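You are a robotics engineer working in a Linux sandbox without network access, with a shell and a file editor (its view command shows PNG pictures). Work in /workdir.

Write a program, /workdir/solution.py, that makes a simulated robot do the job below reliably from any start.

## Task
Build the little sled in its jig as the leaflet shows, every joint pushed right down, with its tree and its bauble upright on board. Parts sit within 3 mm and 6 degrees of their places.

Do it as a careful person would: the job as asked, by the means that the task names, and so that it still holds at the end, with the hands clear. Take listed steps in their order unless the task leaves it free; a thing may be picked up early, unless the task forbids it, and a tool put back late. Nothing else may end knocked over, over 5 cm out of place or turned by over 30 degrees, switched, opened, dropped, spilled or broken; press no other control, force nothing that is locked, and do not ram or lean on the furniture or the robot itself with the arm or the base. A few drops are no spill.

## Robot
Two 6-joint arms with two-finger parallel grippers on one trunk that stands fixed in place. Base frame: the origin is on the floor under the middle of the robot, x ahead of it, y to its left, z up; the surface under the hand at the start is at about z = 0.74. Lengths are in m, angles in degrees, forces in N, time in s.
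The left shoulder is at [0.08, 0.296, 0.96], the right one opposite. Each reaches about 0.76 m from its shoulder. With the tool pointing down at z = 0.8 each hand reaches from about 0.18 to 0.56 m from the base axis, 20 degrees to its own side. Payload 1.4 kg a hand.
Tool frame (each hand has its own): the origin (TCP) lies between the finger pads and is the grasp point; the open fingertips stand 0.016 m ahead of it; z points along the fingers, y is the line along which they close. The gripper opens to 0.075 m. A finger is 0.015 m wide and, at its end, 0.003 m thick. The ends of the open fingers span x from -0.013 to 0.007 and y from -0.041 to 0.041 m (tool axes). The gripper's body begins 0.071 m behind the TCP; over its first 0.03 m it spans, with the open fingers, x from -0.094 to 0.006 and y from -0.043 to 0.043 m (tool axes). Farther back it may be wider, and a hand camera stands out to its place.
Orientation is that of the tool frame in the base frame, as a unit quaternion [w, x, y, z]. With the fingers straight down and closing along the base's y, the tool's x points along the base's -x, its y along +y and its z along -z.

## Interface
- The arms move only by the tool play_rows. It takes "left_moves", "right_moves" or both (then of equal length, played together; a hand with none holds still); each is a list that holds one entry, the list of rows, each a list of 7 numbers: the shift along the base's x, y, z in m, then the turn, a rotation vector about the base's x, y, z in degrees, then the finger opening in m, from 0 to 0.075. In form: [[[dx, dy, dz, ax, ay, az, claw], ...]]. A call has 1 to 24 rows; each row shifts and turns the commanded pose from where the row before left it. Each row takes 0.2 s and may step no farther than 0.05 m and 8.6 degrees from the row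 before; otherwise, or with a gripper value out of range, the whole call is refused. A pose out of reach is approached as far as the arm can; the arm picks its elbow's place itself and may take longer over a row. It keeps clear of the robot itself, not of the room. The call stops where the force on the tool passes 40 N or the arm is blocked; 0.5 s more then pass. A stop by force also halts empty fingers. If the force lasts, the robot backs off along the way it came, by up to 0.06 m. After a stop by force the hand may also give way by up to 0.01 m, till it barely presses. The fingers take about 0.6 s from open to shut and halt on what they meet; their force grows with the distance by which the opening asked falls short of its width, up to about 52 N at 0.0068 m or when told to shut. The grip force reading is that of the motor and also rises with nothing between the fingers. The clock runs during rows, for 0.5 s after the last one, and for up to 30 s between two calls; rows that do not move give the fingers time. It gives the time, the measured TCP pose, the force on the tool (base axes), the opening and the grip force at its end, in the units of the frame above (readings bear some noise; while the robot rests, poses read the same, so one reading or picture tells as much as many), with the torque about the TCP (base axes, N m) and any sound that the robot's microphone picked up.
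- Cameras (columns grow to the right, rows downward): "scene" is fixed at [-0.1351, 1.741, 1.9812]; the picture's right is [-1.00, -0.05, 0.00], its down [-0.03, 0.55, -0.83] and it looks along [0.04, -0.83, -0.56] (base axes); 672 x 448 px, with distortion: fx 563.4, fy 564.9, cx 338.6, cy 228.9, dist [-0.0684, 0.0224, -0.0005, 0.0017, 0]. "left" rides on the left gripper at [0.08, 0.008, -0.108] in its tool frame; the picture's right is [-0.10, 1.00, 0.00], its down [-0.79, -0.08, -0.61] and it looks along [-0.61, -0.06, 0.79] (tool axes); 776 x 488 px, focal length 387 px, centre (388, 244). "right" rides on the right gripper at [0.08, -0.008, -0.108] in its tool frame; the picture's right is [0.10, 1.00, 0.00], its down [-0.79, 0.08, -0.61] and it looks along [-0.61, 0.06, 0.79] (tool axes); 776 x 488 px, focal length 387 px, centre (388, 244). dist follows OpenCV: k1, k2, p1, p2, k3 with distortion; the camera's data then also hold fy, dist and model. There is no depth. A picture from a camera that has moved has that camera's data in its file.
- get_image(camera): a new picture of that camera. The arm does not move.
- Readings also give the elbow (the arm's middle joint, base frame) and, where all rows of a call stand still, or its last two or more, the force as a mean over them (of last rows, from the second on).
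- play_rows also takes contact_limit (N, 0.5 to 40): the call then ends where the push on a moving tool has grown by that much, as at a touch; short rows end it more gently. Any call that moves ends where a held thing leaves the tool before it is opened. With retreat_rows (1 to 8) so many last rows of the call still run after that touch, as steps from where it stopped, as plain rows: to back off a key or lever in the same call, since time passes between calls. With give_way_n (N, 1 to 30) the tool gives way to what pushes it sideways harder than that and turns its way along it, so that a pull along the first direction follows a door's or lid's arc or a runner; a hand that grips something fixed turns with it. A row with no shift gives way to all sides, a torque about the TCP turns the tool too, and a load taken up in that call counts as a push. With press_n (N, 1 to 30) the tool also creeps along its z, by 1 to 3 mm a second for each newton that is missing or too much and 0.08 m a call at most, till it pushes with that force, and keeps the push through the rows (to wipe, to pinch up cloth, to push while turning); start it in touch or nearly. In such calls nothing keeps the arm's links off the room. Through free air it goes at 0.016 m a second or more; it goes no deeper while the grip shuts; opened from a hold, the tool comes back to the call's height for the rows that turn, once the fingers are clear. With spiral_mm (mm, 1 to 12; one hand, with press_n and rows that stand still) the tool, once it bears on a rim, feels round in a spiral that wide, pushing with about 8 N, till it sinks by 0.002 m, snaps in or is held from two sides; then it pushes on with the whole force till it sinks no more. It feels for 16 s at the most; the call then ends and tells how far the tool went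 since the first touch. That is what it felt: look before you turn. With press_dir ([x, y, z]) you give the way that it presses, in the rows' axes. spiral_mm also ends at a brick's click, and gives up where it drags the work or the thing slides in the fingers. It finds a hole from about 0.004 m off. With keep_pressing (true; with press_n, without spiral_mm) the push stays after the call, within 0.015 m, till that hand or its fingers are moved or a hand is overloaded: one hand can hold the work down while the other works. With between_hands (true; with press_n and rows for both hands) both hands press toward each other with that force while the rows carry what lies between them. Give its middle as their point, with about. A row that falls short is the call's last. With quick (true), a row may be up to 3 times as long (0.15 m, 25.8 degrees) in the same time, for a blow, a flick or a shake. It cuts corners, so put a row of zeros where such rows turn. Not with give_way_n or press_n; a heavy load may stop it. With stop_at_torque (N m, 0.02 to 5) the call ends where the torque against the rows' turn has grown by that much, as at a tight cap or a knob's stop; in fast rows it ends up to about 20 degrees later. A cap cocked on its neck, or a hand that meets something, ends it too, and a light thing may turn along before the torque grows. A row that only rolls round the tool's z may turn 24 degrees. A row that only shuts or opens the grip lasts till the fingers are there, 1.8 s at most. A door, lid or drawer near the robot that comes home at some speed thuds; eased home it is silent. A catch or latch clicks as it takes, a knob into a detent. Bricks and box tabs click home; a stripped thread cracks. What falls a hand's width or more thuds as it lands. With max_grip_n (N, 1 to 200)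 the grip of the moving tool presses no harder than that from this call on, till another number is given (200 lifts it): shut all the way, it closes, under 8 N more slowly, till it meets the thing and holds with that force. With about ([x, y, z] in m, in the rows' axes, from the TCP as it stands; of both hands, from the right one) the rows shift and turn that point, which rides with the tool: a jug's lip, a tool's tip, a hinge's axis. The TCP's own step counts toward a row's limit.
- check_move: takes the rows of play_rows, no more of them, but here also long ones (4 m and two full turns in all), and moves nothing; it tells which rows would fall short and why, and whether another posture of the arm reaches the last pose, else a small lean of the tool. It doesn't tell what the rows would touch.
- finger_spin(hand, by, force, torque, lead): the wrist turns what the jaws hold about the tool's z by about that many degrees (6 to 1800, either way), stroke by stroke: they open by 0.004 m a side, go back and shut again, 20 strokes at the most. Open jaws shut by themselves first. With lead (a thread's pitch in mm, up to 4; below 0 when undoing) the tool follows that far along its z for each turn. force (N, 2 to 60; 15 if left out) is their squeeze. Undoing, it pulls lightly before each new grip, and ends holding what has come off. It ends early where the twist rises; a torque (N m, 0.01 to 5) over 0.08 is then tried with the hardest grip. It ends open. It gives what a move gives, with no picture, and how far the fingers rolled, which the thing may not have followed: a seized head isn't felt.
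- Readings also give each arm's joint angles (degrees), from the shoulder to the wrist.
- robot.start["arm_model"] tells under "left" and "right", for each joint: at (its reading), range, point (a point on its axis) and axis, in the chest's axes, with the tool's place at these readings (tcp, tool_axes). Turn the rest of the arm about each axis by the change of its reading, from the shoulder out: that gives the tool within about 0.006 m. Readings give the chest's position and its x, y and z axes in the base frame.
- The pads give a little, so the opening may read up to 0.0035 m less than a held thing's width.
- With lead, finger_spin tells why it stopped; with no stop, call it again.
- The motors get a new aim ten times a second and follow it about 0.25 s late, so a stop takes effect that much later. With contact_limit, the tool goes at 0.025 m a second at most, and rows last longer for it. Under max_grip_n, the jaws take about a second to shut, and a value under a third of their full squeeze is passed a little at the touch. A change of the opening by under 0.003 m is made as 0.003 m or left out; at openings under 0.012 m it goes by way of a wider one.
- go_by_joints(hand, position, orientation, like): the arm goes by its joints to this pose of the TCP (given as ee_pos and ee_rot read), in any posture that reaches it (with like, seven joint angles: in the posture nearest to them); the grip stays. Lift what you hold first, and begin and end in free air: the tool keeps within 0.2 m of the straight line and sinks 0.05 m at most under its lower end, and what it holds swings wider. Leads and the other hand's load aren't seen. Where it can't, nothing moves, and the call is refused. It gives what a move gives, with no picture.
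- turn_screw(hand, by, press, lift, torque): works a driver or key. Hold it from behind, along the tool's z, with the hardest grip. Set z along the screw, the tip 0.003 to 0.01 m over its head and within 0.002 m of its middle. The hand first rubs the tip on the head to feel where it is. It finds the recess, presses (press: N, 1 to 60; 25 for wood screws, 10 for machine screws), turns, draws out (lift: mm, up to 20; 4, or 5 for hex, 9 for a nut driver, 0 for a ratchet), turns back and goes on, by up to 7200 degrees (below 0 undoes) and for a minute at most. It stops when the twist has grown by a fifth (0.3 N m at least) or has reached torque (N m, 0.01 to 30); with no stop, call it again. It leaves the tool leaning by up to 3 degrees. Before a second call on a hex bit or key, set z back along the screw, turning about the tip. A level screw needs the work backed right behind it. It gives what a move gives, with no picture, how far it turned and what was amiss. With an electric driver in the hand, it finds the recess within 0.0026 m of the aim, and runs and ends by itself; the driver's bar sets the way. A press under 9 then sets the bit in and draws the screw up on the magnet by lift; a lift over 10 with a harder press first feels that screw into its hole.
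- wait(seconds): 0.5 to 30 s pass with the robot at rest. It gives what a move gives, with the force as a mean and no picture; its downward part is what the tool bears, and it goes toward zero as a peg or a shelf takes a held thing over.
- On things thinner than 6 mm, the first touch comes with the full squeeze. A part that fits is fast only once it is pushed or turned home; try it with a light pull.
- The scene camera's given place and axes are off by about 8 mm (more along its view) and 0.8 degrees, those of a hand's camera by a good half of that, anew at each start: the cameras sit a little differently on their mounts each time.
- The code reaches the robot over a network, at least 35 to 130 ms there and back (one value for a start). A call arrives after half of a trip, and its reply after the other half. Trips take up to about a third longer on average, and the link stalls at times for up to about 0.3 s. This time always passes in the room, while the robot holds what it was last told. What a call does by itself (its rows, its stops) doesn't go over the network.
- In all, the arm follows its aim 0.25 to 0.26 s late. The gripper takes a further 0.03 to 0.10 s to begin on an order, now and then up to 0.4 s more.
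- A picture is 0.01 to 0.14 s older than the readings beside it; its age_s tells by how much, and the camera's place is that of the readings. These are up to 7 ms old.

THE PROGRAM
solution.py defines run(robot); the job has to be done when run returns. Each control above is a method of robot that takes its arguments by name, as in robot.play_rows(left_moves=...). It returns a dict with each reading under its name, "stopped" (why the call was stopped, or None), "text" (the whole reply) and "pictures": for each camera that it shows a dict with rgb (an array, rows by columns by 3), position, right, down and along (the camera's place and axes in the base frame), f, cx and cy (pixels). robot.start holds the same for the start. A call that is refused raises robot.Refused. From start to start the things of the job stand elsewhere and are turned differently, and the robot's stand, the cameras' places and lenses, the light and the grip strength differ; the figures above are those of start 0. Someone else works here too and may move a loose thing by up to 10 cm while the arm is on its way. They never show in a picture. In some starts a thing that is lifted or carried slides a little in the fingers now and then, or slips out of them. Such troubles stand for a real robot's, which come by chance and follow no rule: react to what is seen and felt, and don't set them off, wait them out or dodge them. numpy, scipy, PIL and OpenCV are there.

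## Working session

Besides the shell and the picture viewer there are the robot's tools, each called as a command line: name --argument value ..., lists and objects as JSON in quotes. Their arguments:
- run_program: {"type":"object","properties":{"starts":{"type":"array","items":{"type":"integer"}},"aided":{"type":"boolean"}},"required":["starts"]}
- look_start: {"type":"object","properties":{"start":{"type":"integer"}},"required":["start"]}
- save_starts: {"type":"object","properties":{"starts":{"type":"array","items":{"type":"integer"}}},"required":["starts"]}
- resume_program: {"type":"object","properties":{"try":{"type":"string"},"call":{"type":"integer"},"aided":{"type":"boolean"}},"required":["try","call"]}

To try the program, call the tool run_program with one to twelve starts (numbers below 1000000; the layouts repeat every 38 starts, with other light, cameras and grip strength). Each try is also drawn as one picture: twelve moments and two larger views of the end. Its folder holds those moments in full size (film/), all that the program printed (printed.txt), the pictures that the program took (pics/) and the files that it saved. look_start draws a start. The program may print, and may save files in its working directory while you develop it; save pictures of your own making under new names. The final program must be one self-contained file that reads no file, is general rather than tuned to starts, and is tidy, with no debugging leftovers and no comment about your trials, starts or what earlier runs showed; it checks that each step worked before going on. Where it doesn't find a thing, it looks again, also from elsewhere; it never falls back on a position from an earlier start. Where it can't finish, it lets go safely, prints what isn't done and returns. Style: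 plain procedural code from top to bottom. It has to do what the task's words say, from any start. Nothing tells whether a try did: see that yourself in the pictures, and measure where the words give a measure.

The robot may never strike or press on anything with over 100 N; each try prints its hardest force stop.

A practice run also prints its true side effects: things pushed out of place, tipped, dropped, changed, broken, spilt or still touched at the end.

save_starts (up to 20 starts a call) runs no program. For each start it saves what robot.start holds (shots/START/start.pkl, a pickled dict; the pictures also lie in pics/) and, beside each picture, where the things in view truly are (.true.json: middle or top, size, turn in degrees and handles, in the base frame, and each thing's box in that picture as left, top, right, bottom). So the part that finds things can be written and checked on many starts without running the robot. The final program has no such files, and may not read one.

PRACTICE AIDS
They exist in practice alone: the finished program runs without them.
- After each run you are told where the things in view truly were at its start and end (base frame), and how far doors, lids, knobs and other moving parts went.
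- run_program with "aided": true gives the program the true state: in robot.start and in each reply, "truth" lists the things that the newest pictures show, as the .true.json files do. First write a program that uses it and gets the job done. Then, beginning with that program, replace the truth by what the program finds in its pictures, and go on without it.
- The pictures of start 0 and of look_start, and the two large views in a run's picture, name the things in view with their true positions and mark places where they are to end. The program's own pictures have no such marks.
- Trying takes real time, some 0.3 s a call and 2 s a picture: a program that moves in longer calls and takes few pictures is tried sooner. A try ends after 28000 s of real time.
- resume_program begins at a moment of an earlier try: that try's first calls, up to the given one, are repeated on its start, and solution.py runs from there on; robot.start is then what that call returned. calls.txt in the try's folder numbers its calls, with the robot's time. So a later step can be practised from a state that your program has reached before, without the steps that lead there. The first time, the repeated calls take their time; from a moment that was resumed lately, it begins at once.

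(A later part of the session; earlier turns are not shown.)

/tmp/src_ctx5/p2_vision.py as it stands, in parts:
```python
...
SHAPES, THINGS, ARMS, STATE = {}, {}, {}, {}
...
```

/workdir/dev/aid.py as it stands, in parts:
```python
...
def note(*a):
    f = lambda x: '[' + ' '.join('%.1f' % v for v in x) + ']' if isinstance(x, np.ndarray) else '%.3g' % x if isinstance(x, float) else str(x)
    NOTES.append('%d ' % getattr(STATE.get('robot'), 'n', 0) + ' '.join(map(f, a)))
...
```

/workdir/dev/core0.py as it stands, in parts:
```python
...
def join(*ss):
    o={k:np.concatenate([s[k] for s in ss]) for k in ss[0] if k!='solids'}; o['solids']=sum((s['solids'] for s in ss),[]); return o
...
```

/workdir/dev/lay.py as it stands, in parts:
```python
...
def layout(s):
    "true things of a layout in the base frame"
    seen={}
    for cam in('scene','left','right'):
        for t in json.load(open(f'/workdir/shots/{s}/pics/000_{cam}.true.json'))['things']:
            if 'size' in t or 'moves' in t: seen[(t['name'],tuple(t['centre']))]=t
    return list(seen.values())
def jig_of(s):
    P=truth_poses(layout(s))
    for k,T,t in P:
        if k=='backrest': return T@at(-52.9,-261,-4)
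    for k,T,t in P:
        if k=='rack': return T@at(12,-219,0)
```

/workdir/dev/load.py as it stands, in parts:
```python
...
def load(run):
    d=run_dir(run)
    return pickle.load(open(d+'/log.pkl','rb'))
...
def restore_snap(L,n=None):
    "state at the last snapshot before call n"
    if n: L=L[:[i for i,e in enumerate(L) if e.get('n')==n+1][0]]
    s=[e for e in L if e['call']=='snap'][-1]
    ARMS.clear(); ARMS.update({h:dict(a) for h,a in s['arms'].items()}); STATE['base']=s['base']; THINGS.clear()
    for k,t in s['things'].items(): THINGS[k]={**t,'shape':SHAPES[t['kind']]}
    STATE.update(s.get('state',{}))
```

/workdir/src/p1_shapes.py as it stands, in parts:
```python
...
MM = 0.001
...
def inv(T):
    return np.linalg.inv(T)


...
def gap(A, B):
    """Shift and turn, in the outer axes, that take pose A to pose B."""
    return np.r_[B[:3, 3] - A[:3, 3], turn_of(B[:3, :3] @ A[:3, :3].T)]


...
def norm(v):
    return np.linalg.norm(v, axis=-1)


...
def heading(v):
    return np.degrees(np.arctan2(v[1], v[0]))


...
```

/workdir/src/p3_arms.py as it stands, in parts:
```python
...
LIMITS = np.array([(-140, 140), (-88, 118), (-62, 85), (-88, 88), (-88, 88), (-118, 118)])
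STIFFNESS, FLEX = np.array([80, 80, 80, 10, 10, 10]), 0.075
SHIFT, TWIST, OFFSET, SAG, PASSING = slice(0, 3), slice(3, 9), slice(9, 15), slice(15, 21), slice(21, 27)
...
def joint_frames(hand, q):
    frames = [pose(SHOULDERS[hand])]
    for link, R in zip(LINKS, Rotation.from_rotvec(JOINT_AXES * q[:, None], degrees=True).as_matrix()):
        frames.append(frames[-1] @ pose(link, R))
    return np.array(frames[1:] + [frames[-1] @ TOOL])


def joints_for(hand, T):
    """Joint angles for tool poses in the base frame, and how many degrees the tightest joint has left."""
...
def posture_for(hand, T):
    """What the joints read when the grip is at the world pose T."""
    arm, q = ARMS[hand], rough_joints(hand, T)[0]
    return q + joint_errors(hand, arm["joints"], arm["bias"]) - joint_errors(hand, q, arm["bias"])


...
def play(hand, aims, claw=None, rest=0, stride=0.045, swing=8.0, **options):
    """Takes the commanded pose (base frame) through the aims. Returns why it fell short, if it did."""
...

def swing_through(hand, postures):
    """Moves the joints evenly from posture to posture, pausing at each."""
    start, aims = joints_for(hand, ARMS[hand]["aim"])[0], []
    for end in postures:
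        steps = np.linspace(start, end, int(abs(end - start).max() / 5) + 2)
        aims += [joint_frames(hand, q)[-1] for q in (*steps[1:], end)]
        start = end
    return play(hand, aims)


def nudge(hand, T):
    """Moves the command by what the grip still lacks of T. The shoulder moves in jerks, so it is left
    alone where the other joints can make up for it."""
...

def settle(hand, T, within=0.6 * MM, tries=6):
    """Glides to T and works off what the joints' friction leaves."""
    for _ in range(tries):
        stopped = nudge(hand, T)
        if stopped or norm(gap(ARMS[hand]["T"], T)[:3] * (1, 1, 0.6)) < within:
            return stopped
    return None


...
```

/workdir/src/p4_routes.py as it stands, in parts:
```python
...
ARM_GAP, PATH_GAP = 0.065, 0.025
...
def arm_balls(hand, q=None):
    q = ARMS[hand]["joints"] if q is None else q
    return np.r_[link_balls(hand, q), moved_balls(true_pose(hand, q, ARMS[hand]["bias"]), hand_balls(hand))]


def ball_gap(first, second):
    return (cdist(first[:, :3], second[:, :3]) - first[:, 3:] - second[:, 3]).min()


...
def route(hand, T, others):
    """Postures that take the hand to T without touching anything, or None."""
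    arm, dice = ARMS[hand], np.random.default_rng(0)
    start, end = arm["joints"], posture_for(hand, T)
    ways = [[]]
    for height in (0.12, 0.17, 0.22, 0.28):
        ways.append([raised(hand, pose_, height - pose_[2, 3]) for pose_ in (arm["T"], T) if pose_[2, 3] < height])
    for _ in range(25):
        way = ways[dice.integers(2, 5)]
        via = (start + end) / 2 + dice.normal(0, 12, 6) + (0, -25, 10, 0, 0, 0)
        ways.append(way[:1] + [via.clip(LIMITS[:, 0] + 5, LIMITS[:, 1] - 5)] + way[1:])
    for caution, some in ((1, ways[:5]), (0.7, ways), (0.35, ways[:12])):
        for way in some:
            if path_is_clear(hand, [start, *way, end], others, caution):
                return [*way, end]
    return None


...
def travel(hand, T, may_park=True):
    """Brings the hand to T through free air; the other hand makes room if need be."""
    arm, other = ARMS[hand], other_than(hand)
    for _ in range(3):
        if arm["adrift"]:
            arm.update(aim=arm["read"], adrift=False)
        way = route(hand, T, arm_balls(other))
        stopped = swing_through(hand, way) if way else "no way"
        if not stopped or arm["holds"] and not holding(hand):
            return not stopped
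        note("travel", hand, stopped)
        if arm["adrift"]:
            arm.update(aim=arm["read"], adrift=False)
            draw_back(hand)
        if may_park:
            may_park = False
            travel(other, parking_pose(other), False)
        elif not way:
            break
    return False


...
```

resume_program --try "043_start8" --call 986 --aided true

```text
start 8: the program ran to its end; ended at 1014 s after 65 calls; force stops 0; side effects: sledge tree is still touched; picture: runs/047_start8/film.png
truly, at the start (base frame, m): sled runner middle [0.387, 0.295, 0.778], turned -90.0 degrees; sled runner middle [0.387, 0.25, 0.778], turned -90.0 degrees; cross bearer middle [0.293, 0.214, 0.756], turned -174.0 degrees; cross bearer middle [0.335, 0.474, 0.756], turned 24.0 degrees; backrest middle [0.462, 0.377, 0.784], turned -90.0 degrees; narrow slat middle [0.286, 0.03, 0.756], turned -89.0 degrees; narrow slat middle [0.287, -0.09, 0.756], turned -89.0 degrees; wide slat middle [0.287, -0.03, 0.756], turned -89.0 degrees; tow bar middle [0.579, 0.15, 0.748], turned 63.0 degrees; small bauble middle [0.577, 0.079, 0.772], turned -85.0 degrees; mini yarn tree middle [0.44, -0.232, 0.777], turned 161.0 degrees; green mailer left outer wall middle [0.325, -0.395, 0.741], turned to -0.0 degrees (shut 90.0, open 0.0); green mailer left front ear middle [0.255, -0.413, 0.741], turned to -0.0 degrees (shut 90.0, open 0.0); green mailer left wall top middle [0.325, -0.36, 0.741], turned to -0.0 degrees (shut 90.0, open 0.0); green mailer left inner wall middle [0.325, -0.326, 0.741], turned to -0.0 degrees (shut 90.0, open 0.0); green mailer left back ear middle [0.395, -0.413, 0.741], turned to 0.0 degrees (shut 90.0, open 0.0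)
truly, at the end (base frame, m): sled runner middle [0.407, 0.17, 0.783], turned -90.0 degrees; sled runner middle [0.407, 0.09, 0.782], turned -90.0 degrees; cross bearer middle [0.472, 0.13, 0.796], turned 90.0 degrees; cross bearer middle [0.367, 0.13, 0.795], turned -90.0 degrees; backrest middle [0.508, 0.128, 0.821], turned -90.0 degrees; narrow slat middle [0.419, 0.087, 0.804], turned -90.0 degrees; narrow slat middle [0.419, 0.171, 0.806], turned -90.0 degrees; wide slat middle [0.419, 0.13, 0.805], turned -90.0 degrees; tow bar middle [0.304, 0.13, 0.804], turned -90.0 degrees; small bauble middle [0.579, 0.076, 0.772], turned -85.0 degrees; mini yarn tree middle [0.39, 0.125, 0.858], turned 171.0 degrees; slat rest middle [0.287, -0.03, 0.746], turned -89.0 degrees; ornament rack middle [0.472, -0.07, 0.748], turned -90.0 degrees; slotted rack middle [0.397, 0.335, 0.745], turned -90.0 degrees; leaflet middle [0.731, 0.115, 0.873], turned -89.0 degrees; clear dome middle [0.337, 0.63, 0.777], turned -90.0 degrees
truly, parts that move: green mailer left outer wall turns from 90 (shut) to 0 (open) degrees: -0 at the start, -0 to -0 on the way, -0 at the end; green mailer left front ear turns from 90 (shut) to 0 (open) degrees: -0 at the start, -0 to -0 on the way, -0 at the end; green mailer left wall top turns from 90 (shut) to 0 (open) degrees: -0 at the start, -0 to -0 on the way, -0 at the end; green mailer left inner wall turns from 90 (shut) to 0 (open) degrees: -0 at the start, -0 to -0 on the way, -0 at the end; green mailer left back ear turns from 90 (shut) to 0 (open) degrees: 0 at the start, 0 to 0 on the way, 0 at the end; green mailer left lid wing turns from 90 (shut) to 0 (open) degrees: 0 at the start, 0 to 0 on the way, 0 at the end
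```

```bash
cd /workdir && cat runs/047_start8/notes.txt | awk 'NR%3==1' | tr '\n' ';'; python3 - <<'E'
import cv2,numpy as np,glob
fs=sorted(glob.glob('/workdir/runs/043_start8/film/*')); print([f.split('/')[-1] for f in fs])
E
python3 dev/n.py 43 8 856 986 190 | grep -v "pick\|over\|sled" | cut -c1-170
```

```text
2 987 [419.0 130.0 805.0] -90;9 991 [419.0 130.0 805.0] -90;15 994 [419.0 130.0 805.0] -90;22 998 [419.0 130.0 805.0] -90;28 1001 [419.0 130.0 805.0] -90;34 1004 [419.0 130.0 805.0] -90;40 1007 [419.0 130.0 805.0] -90;47 1011 [419.0 130.0 805.0] -90;53 1014 [419.0 130.0 805.0] -90;59 1017 [419.0 130.0 805.0] -90;65 1020 [419.0 130.0 805.0] -90;['00_0s.png', '01_37s.png', '02_96s.png', '03_138s.png', '04_192s.png', '05_270s.png', '06_377s.png', '07_519s.png', '08_714s.png', '09_838s.png', '10_986s.png', '11_1121s.png']
856 tow bar plan ('left', True, '4.2', '13') [-115.5 4.8 77.2 -15.7 -15.7 -89.0]
896 width 0.0125 49.1
944 down [-0.2 -0.4 10.8 0.0 0.1 -0.1]
946 feel [0.0 0.0 1.5] [0.1 -0.1 10.6] [0.2 0.2 -0.1] [-0.2 1.4 1.0] [-0.4 1.2 0.2] [0.5 2.6 -0.0] 0.67
948 drive [0.0 0.0 0.0] 1 [0.2 2.3 10.6] [0.3 0.3 0.1] [-0.2 1.4 1.0] [-0.4 1.1 0.2] [0.5 2.6 -0.0] 0.67
951 drive [-0.1 -0.6 -2.0] 1 [0.1 2.3 10.5] [0.3 0.1 0.0] [-0.3 1.3 0.9] [-0.4 1.0 0.2] [0.5 2.6 -0.0] 0.67
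954 drive [-0.1 -1.0 -3.5] 1 [0.1 2.0 9.9] [0.1 -0.1 -0.1] [-0.3 1.2 0.7] [-0.5 0.9 0.1] [0.5 2.6 -0.0] 0.69
957 drive [-0.2 -1.2 -5.2] 1 [0.0 1.4 9.2] [-0.1 -0.1 -0.1] [-0.5 1.0 0.5] [-0.7 0.6 0.1] [0.5 2.6 -0.0] 0.67
960 drive [-0.1 -1.0 -7.1] 1 [-0.2 1.6 7.5] [-0.5 -0.0 -0.3] [-0.7 0.9 0.5] [-0.8 0.5 0.2] [0.5 2.6 -0.0] 0.67
963 drive [0.5 -1.1 -7.1] 1 [-0.3 1.6 5.1] [-0.5 0.1 -0.3] [-0.8 0.9 0.5] [-0.9 0.4 0.2] [0.5 2.6 -0.0] 0.67
966 drive [0.6 -1.2 -7.1] 1 [-0.4 0.8 2.8] [-0.7 0.4 -0.3] [-0.8 0.2 0.2] [-0.1 1.6 -0.1] [0.5 2.6 -0.0] 0.70
969 drive [0.6 -0.5 -7.1] 1 [-0.3 0.4 1.7] [-0.3 0.4 -0.3] [-0.7 -0.3 0.2] [0.4 2.2 -0.2] [0.5 2.6 -0.0] 0.70
972 drive [0.6 -0.3 -7.1] 1 [-0.2 0.4 0.8] [-0.5 0.3 -0.3] [-0.6 -0.4 0.1] [0.6 2.3 -0.1] [0.5 2.6 -0.0] 0.69
975 drive [0.6 -0.3 -8.0] 1 [-0.2 0.3 -0.9] [-0.5 0.2 -0.4] [-0.5 -0.4 -0.0] [0.6 2.5 -0.1] [0.5 2.6 -0.0] 0.69
978 drive [0.5 -0.2 -8.0] 1 [-0.2 0.1 -1.5] [-0.8 0.3 -0.5] [-0.5 -0.4 -0.0] [0.5 2.5 -0.0] [0.5 2.6 -0.0] 0.70
986 tree plan ('right', True, '2.1', '28') [-29.0 -1.8 88.6 10.5 -18.1 59.4]
```

```bash
cd /workdir && sed -n '/^def make_shapes/,/^def [a-z_]*(/p' src/p1_shapes.py | head -75; grep -n "GAUGE, \|POST.*=" src/p1_shapes.py | head -3; python3 - <<'E'
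import cv2,numpy as np
a=cv2.imread('/workdir/runs/043_start8/tow_bar_in.jpg'); print(a.shape)
cv2.imwrite('/tmp/a.png',cv2.resize(a[200:470,776+180:776+560],None,fx=2.5,fy=2.5))
E
```

```text
def make_shapes():
    return {
        "leaflet": leaflet_shape(),
        "jig": jig_shape(), "rack": rack_shape(), "slat rest": slat_rest_shape(),
        "ornament rack": board(rectangle(0, 0, 58, 138, 4), 16, [disc(0, 38, 12), disc(0, -40, 4)]),
        "runner": runner_shape(), "bearer": bearer_shape(),
        "wide slat": slat_shape(32, PLY, [disc(TREE_HOLE, 0, 3.2), disc(BAUBLE_HOLE, 0, 10.3)]),
        "narrow slat": slat_shape(20, RED),
        "backrest": prism(FEET + arc(0, 49.6, 55, 180, 0, 25, 30.4), -4, 4, "x", RED, BURNT),
        "tow bar": tow_bar_shape(),
        "tree": joined(cone(0, 11, 3, 3, PLY, ends=(0,)), cone(11, 22, 10.5, 10.5, BURNT, ends=(0,)),
                       cone(22, 75, 14, 3.2, YARN, slices=6)),
        "bauble": bauble_shape(),
    }


def depth_at(body, xy):
195:POST, BACK_POST, FORK, GAUGE, PEG = 52.5, 89.5, -115.5, 40.0, 42.0
197:FEET = [(55, 0), *notch(GAUGE, 0, 10), *notch(-GAUGE, 0, 10), (-55, 0)]
237:    slots = [rectangle(3.8, y, 197.2, 8.2) for y in (-GAUGE, GAUGE)]
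(488, 1552, 3)
```

View /tmp/a.png

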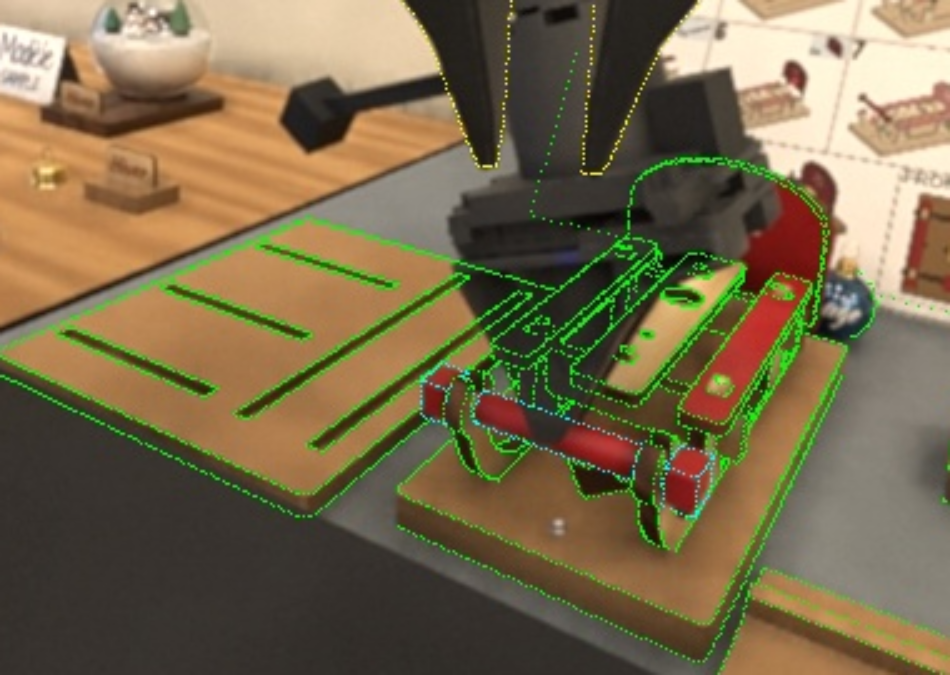

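```bash
cd /workdir && sed -n '195,250p' src/p1_shapes.py; python3 - <<'E'
exec(open('/workdir/dev/load.py').read())
L=load((47,8))
t=[e for e in L if 'truth' in e.get('r',{})]
for e in (t[0],t[-1]):
    T=e['r']['truth']; T=T['things'] if isinstance(T,dict) else T
    for x in T:
        if x['name'] in('sled runner','backrest','cross bearer','narrow slat','wide slat','tow bar'): print({k:v for k,v in x.items() if k in('name','centre','size','yaw','top','tilt')})
    break
E
```

```text
POST, BACK_POST, FORK, GAUGE, PEG = 52.5, 89.5, -115.5, 40.0, 42.0
TREE_HOLE, BAUBLE_HOLE, BALL = -28.0, 20.0, 22.5
FEET = [(55, 0), *notch(GAUGE, 0, 10), *notch(-GAUGE, 0, 10), (-55, 0)]


def runner_shape():
    outline = [(BACK_POST + 12.6, 0)]
    for x in (BACK_POST, POST, -POST):
        outline += [(x + 12.6, 12), (x + 12.6, 50), *notch(x, 50, 40), (x - 12.6, 50), (x - 16, 12)]
    outline += arc(-65.5, 56, 44, -99, -166.5, 8)[:-1] + arc(FORK, 56, 12.5, -55, 70, 8)
    outline += [(FORK + 4.25, 52), (FORK - 4.25, 52)] + arc(FORK, 56, 12.5, 110, 245, 8)
    return prism(outline + arc(-65.5, 56, 56, -168, -90, 11)[1:], -4, 4, "y", PLY, BURNT)


def bearer_shape():
    pegs = [joined(prism(rectangle(0, y, 8, 8), 22, 29.5, "z", PLY, PLY, ends=()),
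                   prism(rectangle(0, y, 5.5, 5.5), 29.5, 32, "z", PLY, PLY, ends=(1,), walls=False))
            for y in (-PEG, 0, PEG)]
    return joined(prism(FEET + [(-55, 22), (55, 22)], -4, 4, "x", PLY, BURNT), *pegs)


def slat_shape(width, finish, holes=()):
    holes = [rectangle(-POST, 0, 8.3, 8.3), rectangle(POST, 0, 8.3, 8.3), *holes]
    return prism(rectangle(0, 0, 155, width, 4.4), 0, 6, "z", finish, BURNT, holes)


def tow_bar_shape():
    ends = [joined(prism(disc(0, 0, 3.9), *sorted((s * 34, s * 46)), "y", PLY, PLY, ends=()),
                   prism(rectangle(0, 0, 15.8, 15.8), *sorted((s * 46, s * 58)), "y", RED, RED)) for s in (-1, 1)]
    return joined(prism(disc(0, 0, 6.6), -33.7, 33.7, "y", RED, RED), *ends)


def bauble_shape():
    """The origin is the middle of the ball; the ball's outline depends on the view and is added later."""
    shape = cone(21.5, 30, 6.3, 6.3, GOLD, ends=(1,))
    for z in np.arange(-BALL, BALL, 5):
        shape["solids"].append(solid([disc(0, 0, np.sqrt(BALL ** 2 - (z + 2.5) ** 2) - 0.8)], z, z + 5))
    shape["solids"].append(solid([disc(0, 0, 1.5)], 30, 41))
    return {**shape, "ball": BALL * MM}


def jig_shape():
    slots = [rectangle(3.8, y, 197.2, 8.2) for y in (-GAUGE, GAUGE)]
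    arrow = [(-86, 0), (-66, -17.5), (-66, -6), (-50, -6), (-50, 6), (-66, 6), (-66, 17.5)]
    return joined(board(rectangle(-3, 0, 246.1, 136.2, 5), 16, slots),
                  prism(arrow, 16, 16.1, "z", BURNT, BOARD, ends=(1,), walls=False, filled=False))


def rack_shape():
    slots = [rectangle(x, 42, 9.4, 111.8) for x in (65, -15, -85)] + [rectangle(6.5, y, 197.5, 9.4) for y in (-85, -40)]
    return board(rectangle(0, 0, 241, 211, 5), 11, slots)


def slat_rest_shape():
    rails = [prism(rectangle(x, 0, 8, 170), 4, 13, "z", BOARD, BOARD_SIDE, ends=(1,)) for x in (-39, 39)]
    return joined(board(rectangle(0, 0, 130, 170), 4), *rails)
{'name': 'sled runner', 'centre': [0.407, 0.17, 0.783], 'size': [0.008, 0.23, 0.067], 'yaw': -90.0, 'tilt': 1}
{'name': 'sled runner', 'centre': [0.407, 0.09, 0.782], 'size': [0.008, 0.23, 0.067], 'yaw': -90.0, 'tilt': 1}
{'name': 'cross bearer', 'centre': [0.472, 0.13, 0.796], 'size': [0.11, 0.008, 0.032], 'yaw': 90.0, 'tilt': 4}
{'name': 'cross bearer', 'centre': [0.367, 0.13, 0.795], 'size': [0.11, 0.008, 0.032], 'yaw': -90.0, 'tilt': 2}
{'name': 'backrest', 'centre': [0.508, 0.128, 0.821], 'size': [0.11, 0.008, 0.08], 'yaw': -90.0, 'tilt': 4}
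{'name': 'narrow slat', 'centre': [0.419, 0.087, 0.804], 'size': [0.02, 0.155, 0.006], 'yaw': -90.0, 'tilt': 1}
{'name': 'narrow slat', 'centre': [0.419, 0.171, 0.806], 'size': [0.02, 0.155, 0.006], 'yaw': -90.0, 'tilt': 3}
{'name': 'wide slat', 'centre': [0.419, 0.13, 0.805], 'size': [0.032, 0.155, 0.006], 'yaw': -90.0, 'tilt': 2}
{'name': 'tow bar', 'centre': [0.304, 0.13, 0.804], 'size': [0.116, 0.016, 0.016], 'yaw': -90.0, 'tilt': 4}
```

```bash
cd /workdir && python3 - <<'E'
import re
def sub(f,a,b,n=1):
    s=open(f).read(); assert s.count(a)>=1,(f,a); assert n==0 or s.count(a)==n,(f,a,s.count(a)); open(f,'w').write(s.replace(a,b))
p3='src/p3_arms.py'
sub(p3,'STIFFNESS, FLEX = np.array([80, 80, 80, 10, 10, 10]), 0.075','STIFFNESS, FLEX, SLACK = np.array([80, 80, 80, 10, 10, 10]), 0.075, np.array([0.15, 0.35, 0.25, 0.2, 0.2, 0.25])')
sub(p3,'''def swing_through(hand, postures):''','''def resync(hand):
    """In free air the command leads each joint by no more than its friction."""
    arm = ARMS[hand]
    q = joints_for(hand, arm["read"])[0]
    arm.update(aim=joint_frames(hand, q + (joints_for(hand, arm["aim"])[0] - q).clip(-SLACK, SLACK))[-1], adrift=False)


def swing_through(hand, postures):''')
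sub(p3,'''        start = end
    return play(hand, aims)
''','''        start = end
    stopped = play(hand, aims)
    if not stopped:
        resync(hand)
    return stopped
''')
sub(p3,'''def settle(hand, T, within=0.6 * MM, tries=6):
    """Glides to T and works off what the joints' friction leaves."""
    for _ in range(tries):
        stopped = nudge(hand, T)
        if stopped or norm(gap(ARMS[hand]["T"], T)[:3] * (1, 1, 0.6)) < within:
            return stopped
    return None
''','''def miss_of(hand, T):
    """How far the grip is from T; its height and its turn count less."""
    return norm(gap(ARMS[hand]["T"], T) * (1, 1, 0.6, 0.5 * MM, 0.5 * MM, 0.5 * MM))


def settle(hand, T, within=0.8 * MM, tries=7):
    """Glides to T and works off what the joints' friction leaves, more easily content with each try."""
    for i in range(tries):
        if miss_of(hand, T) < within * (1 + 0.2 * i):
            break
        stopped = nudge(hand, T)
        if stopped:
            return stopped
    return None
''')
p4='src/p4_routes.py'
sub(p4,'''    start, end = arm["joints"], posture_for(hand, T)
    ways = [[]]
''','''    start, end = arm["joints"], posture_for(hand, T)
    if ball_gap(arm_balls(hand, end), others) < ARM_GAP - 0.012:
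        return None
    ways = [[]]
''')
sub(p4,'''        if arm["adrift"]:
            arm.update(aim=arm["read"], adrift=False)
        way = route''','''        if arm["adrift"]:
            resync(hand)
        way = route''')
sub(p4,'''        note("travel", hand, stopped)
        if arm["adrift"]:
            arm.update(aim=arm["read"], adrift=False)
''','''        if way or not may_park: note("travel", hand, stopped)
        if arm["adrift"]:
            resync(hand)
''')
E
sed -n '/^def fit(/,$p' src/p2_vision.py; grep -n "^WIDE\|^NEAR\|^FINE\|^def spread" -A3 src/p2_vision.py src/p1_shapes.py | cut -c1-170
```

```text
def fit(views, names, stages=NEAR):
    """Moves the views and the named things, within their uncertainties, till the edges match the
    pictures. Returns for each thing the share of its edge points that match, and their number."""
    column = [slice(6 * i, 6 * i + 6) for i in range(len(views) + len(names))]
    of_thing, of_hand = dict(zip(names, column[len(views):])), {v["hand"]: c for v, c in zip(views, column)}
    prior = block_diag(*[inv(view["prior"]) for view in views], *[np.diag(THINGS[name]["sd"] ** -2) for name in names])
    so_far, result = np.zeros(len(prior)), {name: (0.0, 0) for name in names}
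    for reach, widths in stages:
        rows, peaks, owners = [], [], []
        grips = {view["hand"]: view["T"] for view in views if view["joints"] is ARMS[view["hand"]]["joints"]}
        places = {name: grips.get(t["hand"], ARMS[t["hand"]]["T"]) @ t["in_hand"] if t["hand"] else t["T"]
                  for name, t in THINGS.items()}
        for (view, of_view), name in product(zip(views, column), names):
            P, normal, brighter = edges_in_sight(view, name, places, grips if view["hand"] in grips else {})
            if len(P) < 5:
                continue
            holder, to_camera, J = THINGS[name]["hand"], inv(camera_of(view)), np.zeros((len(P), len(prior)))
            frame = places[name] @ inv(THINGS[name]["in_hand"]) if holder else pose(places[name][:3, 3])
            J[:, of_thing[name]] = pixel_rows(view, P, normal, to_camera @ frame)
            if holder in of_hand:
                J[:, of_hand[holder]] = J[:, of_thing[name]]
            J[:, of_view] -= pixel_rows(view, P, normal, to_camera @ view["T"])
            rows.append(J)
            peaks.append(edge_peaks(view, pixels(view, P), normal, brighter, reach))
            owners += [name] * len(P)
        if not rows:
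            return result
        step, inlier, information = solve_edges(np.vstack(rows), *np.concatenate(peaks, 1), prior, so_far, widths)
        so_far += step
        for view, of_view in zip(views, column):
            view["T"] = view["T"] @ twist(step[of_view])
        for name in names:
            thing, move = THINGS[name], twist(step[of_thing[name]])
            if thing["hand"]:
                thing["in_hand"] = move @ thing["in_hand"]
            else:
                thing["T"] = pose(thing["T"][:3, 3]) @ move @ pose(R=thing["T"][:3, :3])
    covariance = inv(information + prior)
    for view, of_view in zip(views, column):
        view["covariance"] = covariance[of_view, of_view]
    for name in names:
        mine = inlier[np.array(owners) == name]
        result[name] = (mine.mean() if len(mine) else 0.0, len(mine))
    return result


def behind_gripper(hand, T, points):
    """Which points (camera frame) the gripper at T hides."""
    balls = gripper_balls(ARMS[hand]["width"])
    centres, distance = apply(T, balls[:, :3]), norm(points)[:, None]
    along = np.clip(unit(points) @ centres.T, 0, distance)
    miss = (centres ** 2).sum(1) - 2 * along * (unit(points) @ centres.T) + along ** 2
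    return (miss < (balls[:, 3] + 1.2 * MM) ** 2).any(1)

src/p2_vision.py:169:WIDE = ((26, (12, 10, 8, 8)), (16, (7, 6, 5, 4)), (10, (4, 3, 2.5, 2)), (5, (1.5, 1.2, 1, 1)), (3, (1, 0.8, 0.8)))
src/p2_vision.py:170:NEAR, FINE = WIDE[2:], WIDE[3:]
src/p2_vision.py-171-
src/p2_vision.py-172-
src/p2_vision.py-173-def fit_camera_mount(hand, views):
--
src/p1_shapes.py:88:def spread(shift, angle, lift=None, tilt=None):
src/p1_shapes.py-89-    """Standard deviations of a pose, from millimetres and degrees."""
src/p1_shapes.py-90-    lift, tilt = shift if lift is None else lift, angle if tilt is None else tilt
src/p1_shapes.py-91-    return np.array([shift * MM, shift * MM, lift * MM, tilt, tilt, angle]) + 1e-7
```

```bash
cd /workdir && grep -l plan_move dev/*.py | xargs ls -t | head -3; cat $(grep -l plan_move dev/t*.py | xargs ls -t | head -1); cat dev/lay.py; ls shots | tr '\n' ' '; python3 - <<'E'
import glob,re,collections
R=collections.defaultdict(list)
for f in glob.glob('/workdir/runs/0[34]*/notes.txt'):
    for l in open(f):
        m=re.match(r'\d+ (pick|over) ([a-z ]+?) ?\d? (0\.\d\d)/(\d+)',l)
        if m: R[m[1],m[2]].append(float(m[3]))
import numpy as np
for k in sorted(R): print(k,len(R[k]),np.percentile(R[k],[0,10,50]).round(2))
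E
```

```text
dev/t8.py
exec(open('/workdir/dev/load.py').read()); exec(open('/workdir/dev/lay.py').read())
class R0: pass
def free_spots(others, radius):
    g=np.array([(x,y,0.74) for x in np.arange(.24,.66,.02) for y in np.arange(-.32,.45,.02)])
    P=apply(STATE['base'],g); d=clearance(np.c_[P+UP*0.08,np.zeros(len(P))][:,None],[]) 
    d=np.min([distance_to(THINGS[n]['shape'],THINGS[n]['T'],P+UP*.003,.2) for n in others],0)
    out=[]
    for k in np.argsort(-d):
        if d[k]>radius and all(norm(P[k]-o)>.1 for o in out): out.append(P[k])
    return out[:5]
GOALS=[('runner',at(0,-40,8)),('runner',at(0,40,8)),('bearer',at(52.5,0,38)),('bearer',at(-52.5,0,38)),('wide slat',at(0,0,60)),('narrow slat',at(0,42,60)),('narrow slat',at(0,-42,60)),('backrest',at(89.5,0,38)),('tow bar',at(-115.5,0,56)),('tree',at(-28,0,55)),('bauble',at(20,0,86))]
def world(s):
    r=R0(); r.start=pickle.load(open(f'/workdir/shots/{s}/start.pkl','rb')); THINGS.clear()
    keep=dict(SHAPES); set_up(r); SHAPES.update(keep)
    STATE['base']=inv(jig_of(s)); take_readings(r.start)
    add_thing('jig','jig',np.eye(4),spread(0,0)); add_thing('leaflet','leaflet',at(175,0,0),spread(0,0)); n=0
    for k,T,t in truth_poses(layout(s)):
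        T=STATE['base']@T; z=t['centre'][2]-.74
        if k=='tree' and z<.02: T=pose(apply(T,(0,0,.0375)),turn(z=t['yaw'])@turn(y=101.5))@at(0,0,-37.5)
        if k=='bauble' and z<.025: T=pose(np.r_[T[:2,3],.0225],turn(z=t['yaw'])@turn(y=110))
        if k=='bearer' and z<.01: T=pose(np.r_[T[:2,3],.004],T[:3,:3]@turn(y=90))
        n+=1; add_thing(k+str(n),k,T,spread(1,1))
def desc(m,T):
    G=inv(STATE['base'])@T@m['grasp']; return '%.0f'%np.degrees(np.arccos(-G[2,2]))
if __name__=='__main__':
  for s in map(int,sys.argv[1:]):
    world(s); done=set(); out=[]; t0=time.time()
    for kind,goal in GOALS:
        names=[n for n in THINGS if THINGS[n]['kind']==kind and n not in done]
        if not names: add_thing(kind+'x%d'%len(done),kind,goal,0); done.add(kind+'x%d'%len(done)); out.append(kind[:4]+'?'); continue
        name=min(names,key=lambda n:THINGS[n]['T'][1,3]); o=kind[:4]
        goals=[(goal,0)]+([(goal@pose(R=turn(y=a)),abs(a)*.7+2) for a in (-4,-8,-12,-16)] if kind=='backrest' else [])
        for _ in range(4):
            m=plan_move(name,goals,0)
            if not m: o+=' NONE'; break
            o+=' %s%s>%s/w%.0f(%.0f)'%(m['hand'][0],desc(m,m['from']),desc(m,m['to']),m['width']*1000,m['cost'])
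            if kind=='backrest': o+='t%.0f'%np.degrees(np.arcsin(m['to'][0,2]))
            THINGS[name]['T']=m['to']
            if m['final']: break
        THINGS[name]['T']=goal; done.add(name); out.append(o)
    print(s,'%.0fs'%(time.time()-t0),' | '.join(out),flush=True)
import json
def layout(s):
    "true things of a layout in the base frame"
    seen={}
    for cam in('scene','left','right'):
        for t in json.load(open(f'/workdir/shots/{s}/pics/000_{cam}.true.json'))['things']:
            if 'size' in t or 'moves' in t: seen[(t['name'],tuple(t['centre']))]=t
    return list(seen.values())
def jig_of(s):
    P=truth_poses(layout(s))
    for k,T,t in P:
        if k=='backrest': return T@at(-52.9,-261,-4)
    for k,T,t in P:
        if k=='rack': return T@at(12,-219,0)
0 1 10 11 12 13 14 15 16 17 18 19 2 20 21 22 23 24 25 26 27 28 29 3 30 31 32 33 34 35 36 37 4 5 6 7 8 9 ('over', 'backrest') 8 [0.84 0.85 0.89]
('over', 'bearer') 33 [0.12 0.85 0.87]
('over', 'narrow slat') 25 [0.87 0.9  0.94]
('over', 'runner') 43 [0.84 0.85 0.88]
('over', 'tow bar') 10 [0.58 0.58 0.62]
('over', 'tree') 6 [0.58 0.62 0.67]
('over', 'wide slat') 10 [0.91 0.91 0.92]
('pick', 'backrest') 12 [0.82 0.84 0.86]
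('pick', 'bearer') 36 [0.65 0.68 0.78]
('pick', 'narrow slat') 30 [0.96 0.96 0.98]
('pick', 'runner') 54 [0.66 0.71 0.77]
('pick', 'tow bar') 7 [0.66 0.7  0.8 ]
('pick', 'tree') 7 [0.54 0.56 0.67]
('pick', 'wide slat') 16 [0.9  0.9  0.92]
```

```bash
cd /workdir && sed -i "s/('tow bar',at(-115.5,0,56))/('tow bar',at(-115.5,0,64))/; s/^    keep=dict(SHAPES); set_up(r); SHAPES.update(keep)/    keep=dict(SHAPES); set_up(r); SHAPES.update(keep); STATE['built']={}/" dev/t8.py && (python3 dev/t8.py $(seq 0 2 37) > /tmp/pl0.txt 2>&1 &  python3 dev/t8.py $(seq 1 2 37) > /tmp/pl1.txt 2>&1; wait; sleep 5); cat /tmp/pl0.txt /tmp/pl1.txt | sort -n | python3 -c "
import sys,re
for l in sys.stdin:
    h,*p=l.strip().split(' | '); w=h.split(' ',2); p=[w[2]]+p
    o=[x for x in p if 'NONE' in x or x.count('>')>1 or re.search(r't-\d',x) or any(int(c)>7 for c in re.findall(r'\((\d+)\)',x))]
    print(w[0],w[1],' | '.join(o))"
```

```text
Still running in the background as job /tmp/bash_jobs.1000/0cc16cfc292c (pid 8897).
```

```bash
cd /workdir && cat > /tmp/plf.py <<'E'
import sys,re
for l in sys.stdin:
    h,*p=l.strip().split(' | '); w=h.split(' ',2); p=[w[2]]+p
    o=[x for x in p if 'NONE' in x or x.count('>')>1 or re.search(r't-[1-9]',x) or any(int(c)>7 for c in re.findall(r'\((\d+)\)',x))]
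    print(w[0],w[1],' | '.join(o))
E
cat /tmp/pl0.txt /tmp/pl1.txt | sort -n | python3 /tmp/plf.py
```

```text
0 149s bear NONE | tow  NONE | tree r9>9/w28(17) r42>60/w28(7)
1 105s tree r52>50/w28(9) | baub NONE
2 125s 
3 101s 
4 109s bear l35>35/w8(8) | back l50>50/w8(9)t0 | tow  r30>30/w13(15) | tree r19>19/w28(17) r42>60/w28(7)
5 81s back NONE
6 116s tree NONE
7 69s back l30>30/w8(8)t-4 | tow  NONE
8 120s tow  NONE
9 177s bear NONE | tow  NONE | baub r15>5/w45(17) r45>55/w45(7)
10 100s bear NONE | tree NONE | baub NONE
11 118s 
12 80s back l0>12/w8(16)t-12 | tow  NONE | baub NONE
13 91s baub NONE
14 42s bear l40>40/w8(9) | narr r50>50/w20(8) | back NONE | tow  r30>30/w13(16) | baub NONE
15 82s 
16 104s tow  r42>42/w13(12)
17 64s tow  NONE
18 93s tow  NONE
19 112s bear l50>50/w8(13) | tree r52>50/w28(9)
20 96s 
21 98s narr NONE | tow  NONE
```

```bash
cd /workdir && kill -- -$(cat /tmp/bash_jobs.1000/0cc16cfc292c/pid); sed -n '/^def leaflet_shape/,/^def make/p' src/p1_shapes.py; sed -n '/^def gripper_balls/,/^def [a-z_]*(.*):$/p' src/p*.py; python3 - <<'E'
exec(open('/workdir/dev/load.py').read()); exec(open('/workdir/dev/lay.py').read())
for s in (8,2,3):
    L=load((43,s)); restore_snap(L,100); T=inv(STATE['base'])@THINGS['leaflet']['T']
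    t=[t for t in layout(s) if t['name']=='leaflet']
    print(s,T[:3,3].round(3),round(heading(T[:,0]),1),t and (t[0]['centre'],t[0]['yaw'],t[0]['size']))
for s in range(38):
    J=jig_of(s); d={t['name']:t for t in layout(s)}
    f=lambda n: '%.0f,%.0f'%tuple(np.array(d[n]['centre'][:2])*1000) if n in d else '-'
    print(s,'J%.0f,%.0f'%tuple(J[:2,3]*1000),'L',f('leaflet'),'T',f('tow bar'),'B',f('small bauble'),'Y',f('mini yarn tree'),end=' | ')
E
```

```text
def leaflet_shape():
    """The leaflet leans back on its stand; the origin is the middle of its foot."""
    corners, face = [(0, -210, 4), (0, 210, 4), (150, 210, 265), (150, -210, 265)], unit(np.array([-261.0, 0, 150]))
    rows = [row for a, b in zip(corners, corners[1:] + corners[:1])
            for row in edge_rows(a, b, face, unit(np.cross(np.subtract(b, a), face)), RIDGE, PAPER, PAPER, 8)]
    return make_shape(rows, [solid([[(-2, 0), (150, 265), (190, 0)]], -210, 210, "y")])


def make_shapes():
def gripper_balls(width):
    """Centres and radii of balls that cover the fingers, the gripper's body and its camera."""
    balls = []
    for z in (14.5, 11, 7, 2, -3, -9, -16, -24, -33, -43, -54):
        r = np.interp(-z, -FINGER_Z, FINGER_THICKNESS) / 2
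        back = finger_back(z) + 0.4 * r - 2
        for x in np.linspace(7 - r, back, int((7 - r - back) / max(r * 1.3, 3.5)) + 2):
            balls += [(x, s * (width / MM / 2 + r), z, r) for s in (-1, 1)]
    reach = max(33, width / MM / 2 + 20)
    balls += [(x, y, z, 12) for x in np.linspace(-84, -4, 6) for y in np.linspace(-reach, reach, 7) for z in (-76, -92)]
    balls += [(-44, 0, z, 36) for z in (-115, -140, -165, -190)]
    balls += [(x, 0, -118, 9) for x in range(0, 80, 12)] + [(86, y, -117, 17) for y in (-16, 0, 16)]
    return np.array(balls) * MM


# ---------------------------------------------------------------- pictures

def pixels(view, points):
8 [0.644 0.123 0.74 ] 0.7 []
2 [0.667 0.089 0.74 ] -1.6 []
3 [0.68  0.157 0.74 ] -2.9 []
0 J485,113 L - T 672,-61 B 634,-77 Y 567,-213 | 1 J391,69 L - T 575,-181 B 587,-64 Y 476,-264 | 2 J444,100 L - T 597,296 B 550,-118 Y 480,-195 | 3 J468,48 L - T 580,-176 B 635,-161 Y 583,-274 | 4 J536,68 L - T 679,-219 B 660,-141 Y 601,-261 | 5 J525,55 L - T 660,-250 B 617,-108 Y 418,-264 | 6 J377,46 L - T 602,-213 B 495,-79 Y 581,-115 | 7 J531,114 L - T 672,24 B 641,-84 Y 739,-140 | 8 J409,116 L - T 579,150 B 577,79 Y 440,-232 | 9 J417,74 L - T 532,-8 B 574,-261 Y 433,-272 | 10 J416,52 L - T 429,-300 B 624,-9 Y 614,-102 | 11 J420,180 L 678,201 T 238,117 B 511,65 Y 512,-115 | 12 J478,54 L - T 674,69 B 648,-66 Y 656,-212 | 13 J419,92 L - T 563,-131 B 602,-9 Y 492,-185 | 14 J587,55 L - T 691,-187 B 623,2 Y 517,-267 | 15 J479,47 L - T 628,-251 B 612,-97 Y 411,-273 | 16 J475,130 L - T 623,16 B 589,-96 Y 525,-174 | 17 J530,69 L - T 599,21 B 588,-91 Y 487,-274 | 18 J455,73 L - T 683,-193 B 616,-220 Y 394,-271 | 19 J396,153 L - T 652,-71 B 473,84 Y 573,-41 | 20 J443,128 L - T 514,37 B 623,-37 Y 647,-137 | 21 J427,93 L - T 635,-76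 B 594,32 Y 563,-143 | 22 J481,82 L - T 579,-13 B 601,-127 Y 673,-65 | 23 J382,94 L - T 517,-180 B 466,30 Y 347,-174 | 24 J490,67 L - T 602,97 B 611,-20 Y 655,-197 | 25 J447,100 L - T 553,-19 B 602,7 Y 543,-101 | 26 J460,151 L - T 616,-62 B 596,94 Y 552,-118 | 27 J429,65 L - T 563,3 B 564,-104 Y 524,-166 | 28 J459,66 L - T 596,-48 B 519,-75 Y 610,-103 | 29 J492,172 L - T 548,92 B 544,-43 Y 541,-113 | 30 J444,67 L - T 554,-126 B 632,-162 Y 513,-230 | 31 J437,-272 L - T 453,-610 B 446,-457 Y 397,-520 | 32 J449,54 L - T 620,5 B 574,-21 Y 628,-207 | 33 J427,172 L - T 350,-185 B 573,7 Y 592,-94 | 34 J459,66 L - T 662,-190 B 619,-34 Y 524,-112 | 35 J495,54 L - T 605,72 B 586,-131 Y 512,-226 | 36 J492,116 L - T 698,-116 B 479,12 Y 557,-102 | 37 J415,117 L - T 516,-221 B 471,46 Y 519,-149 | 
```

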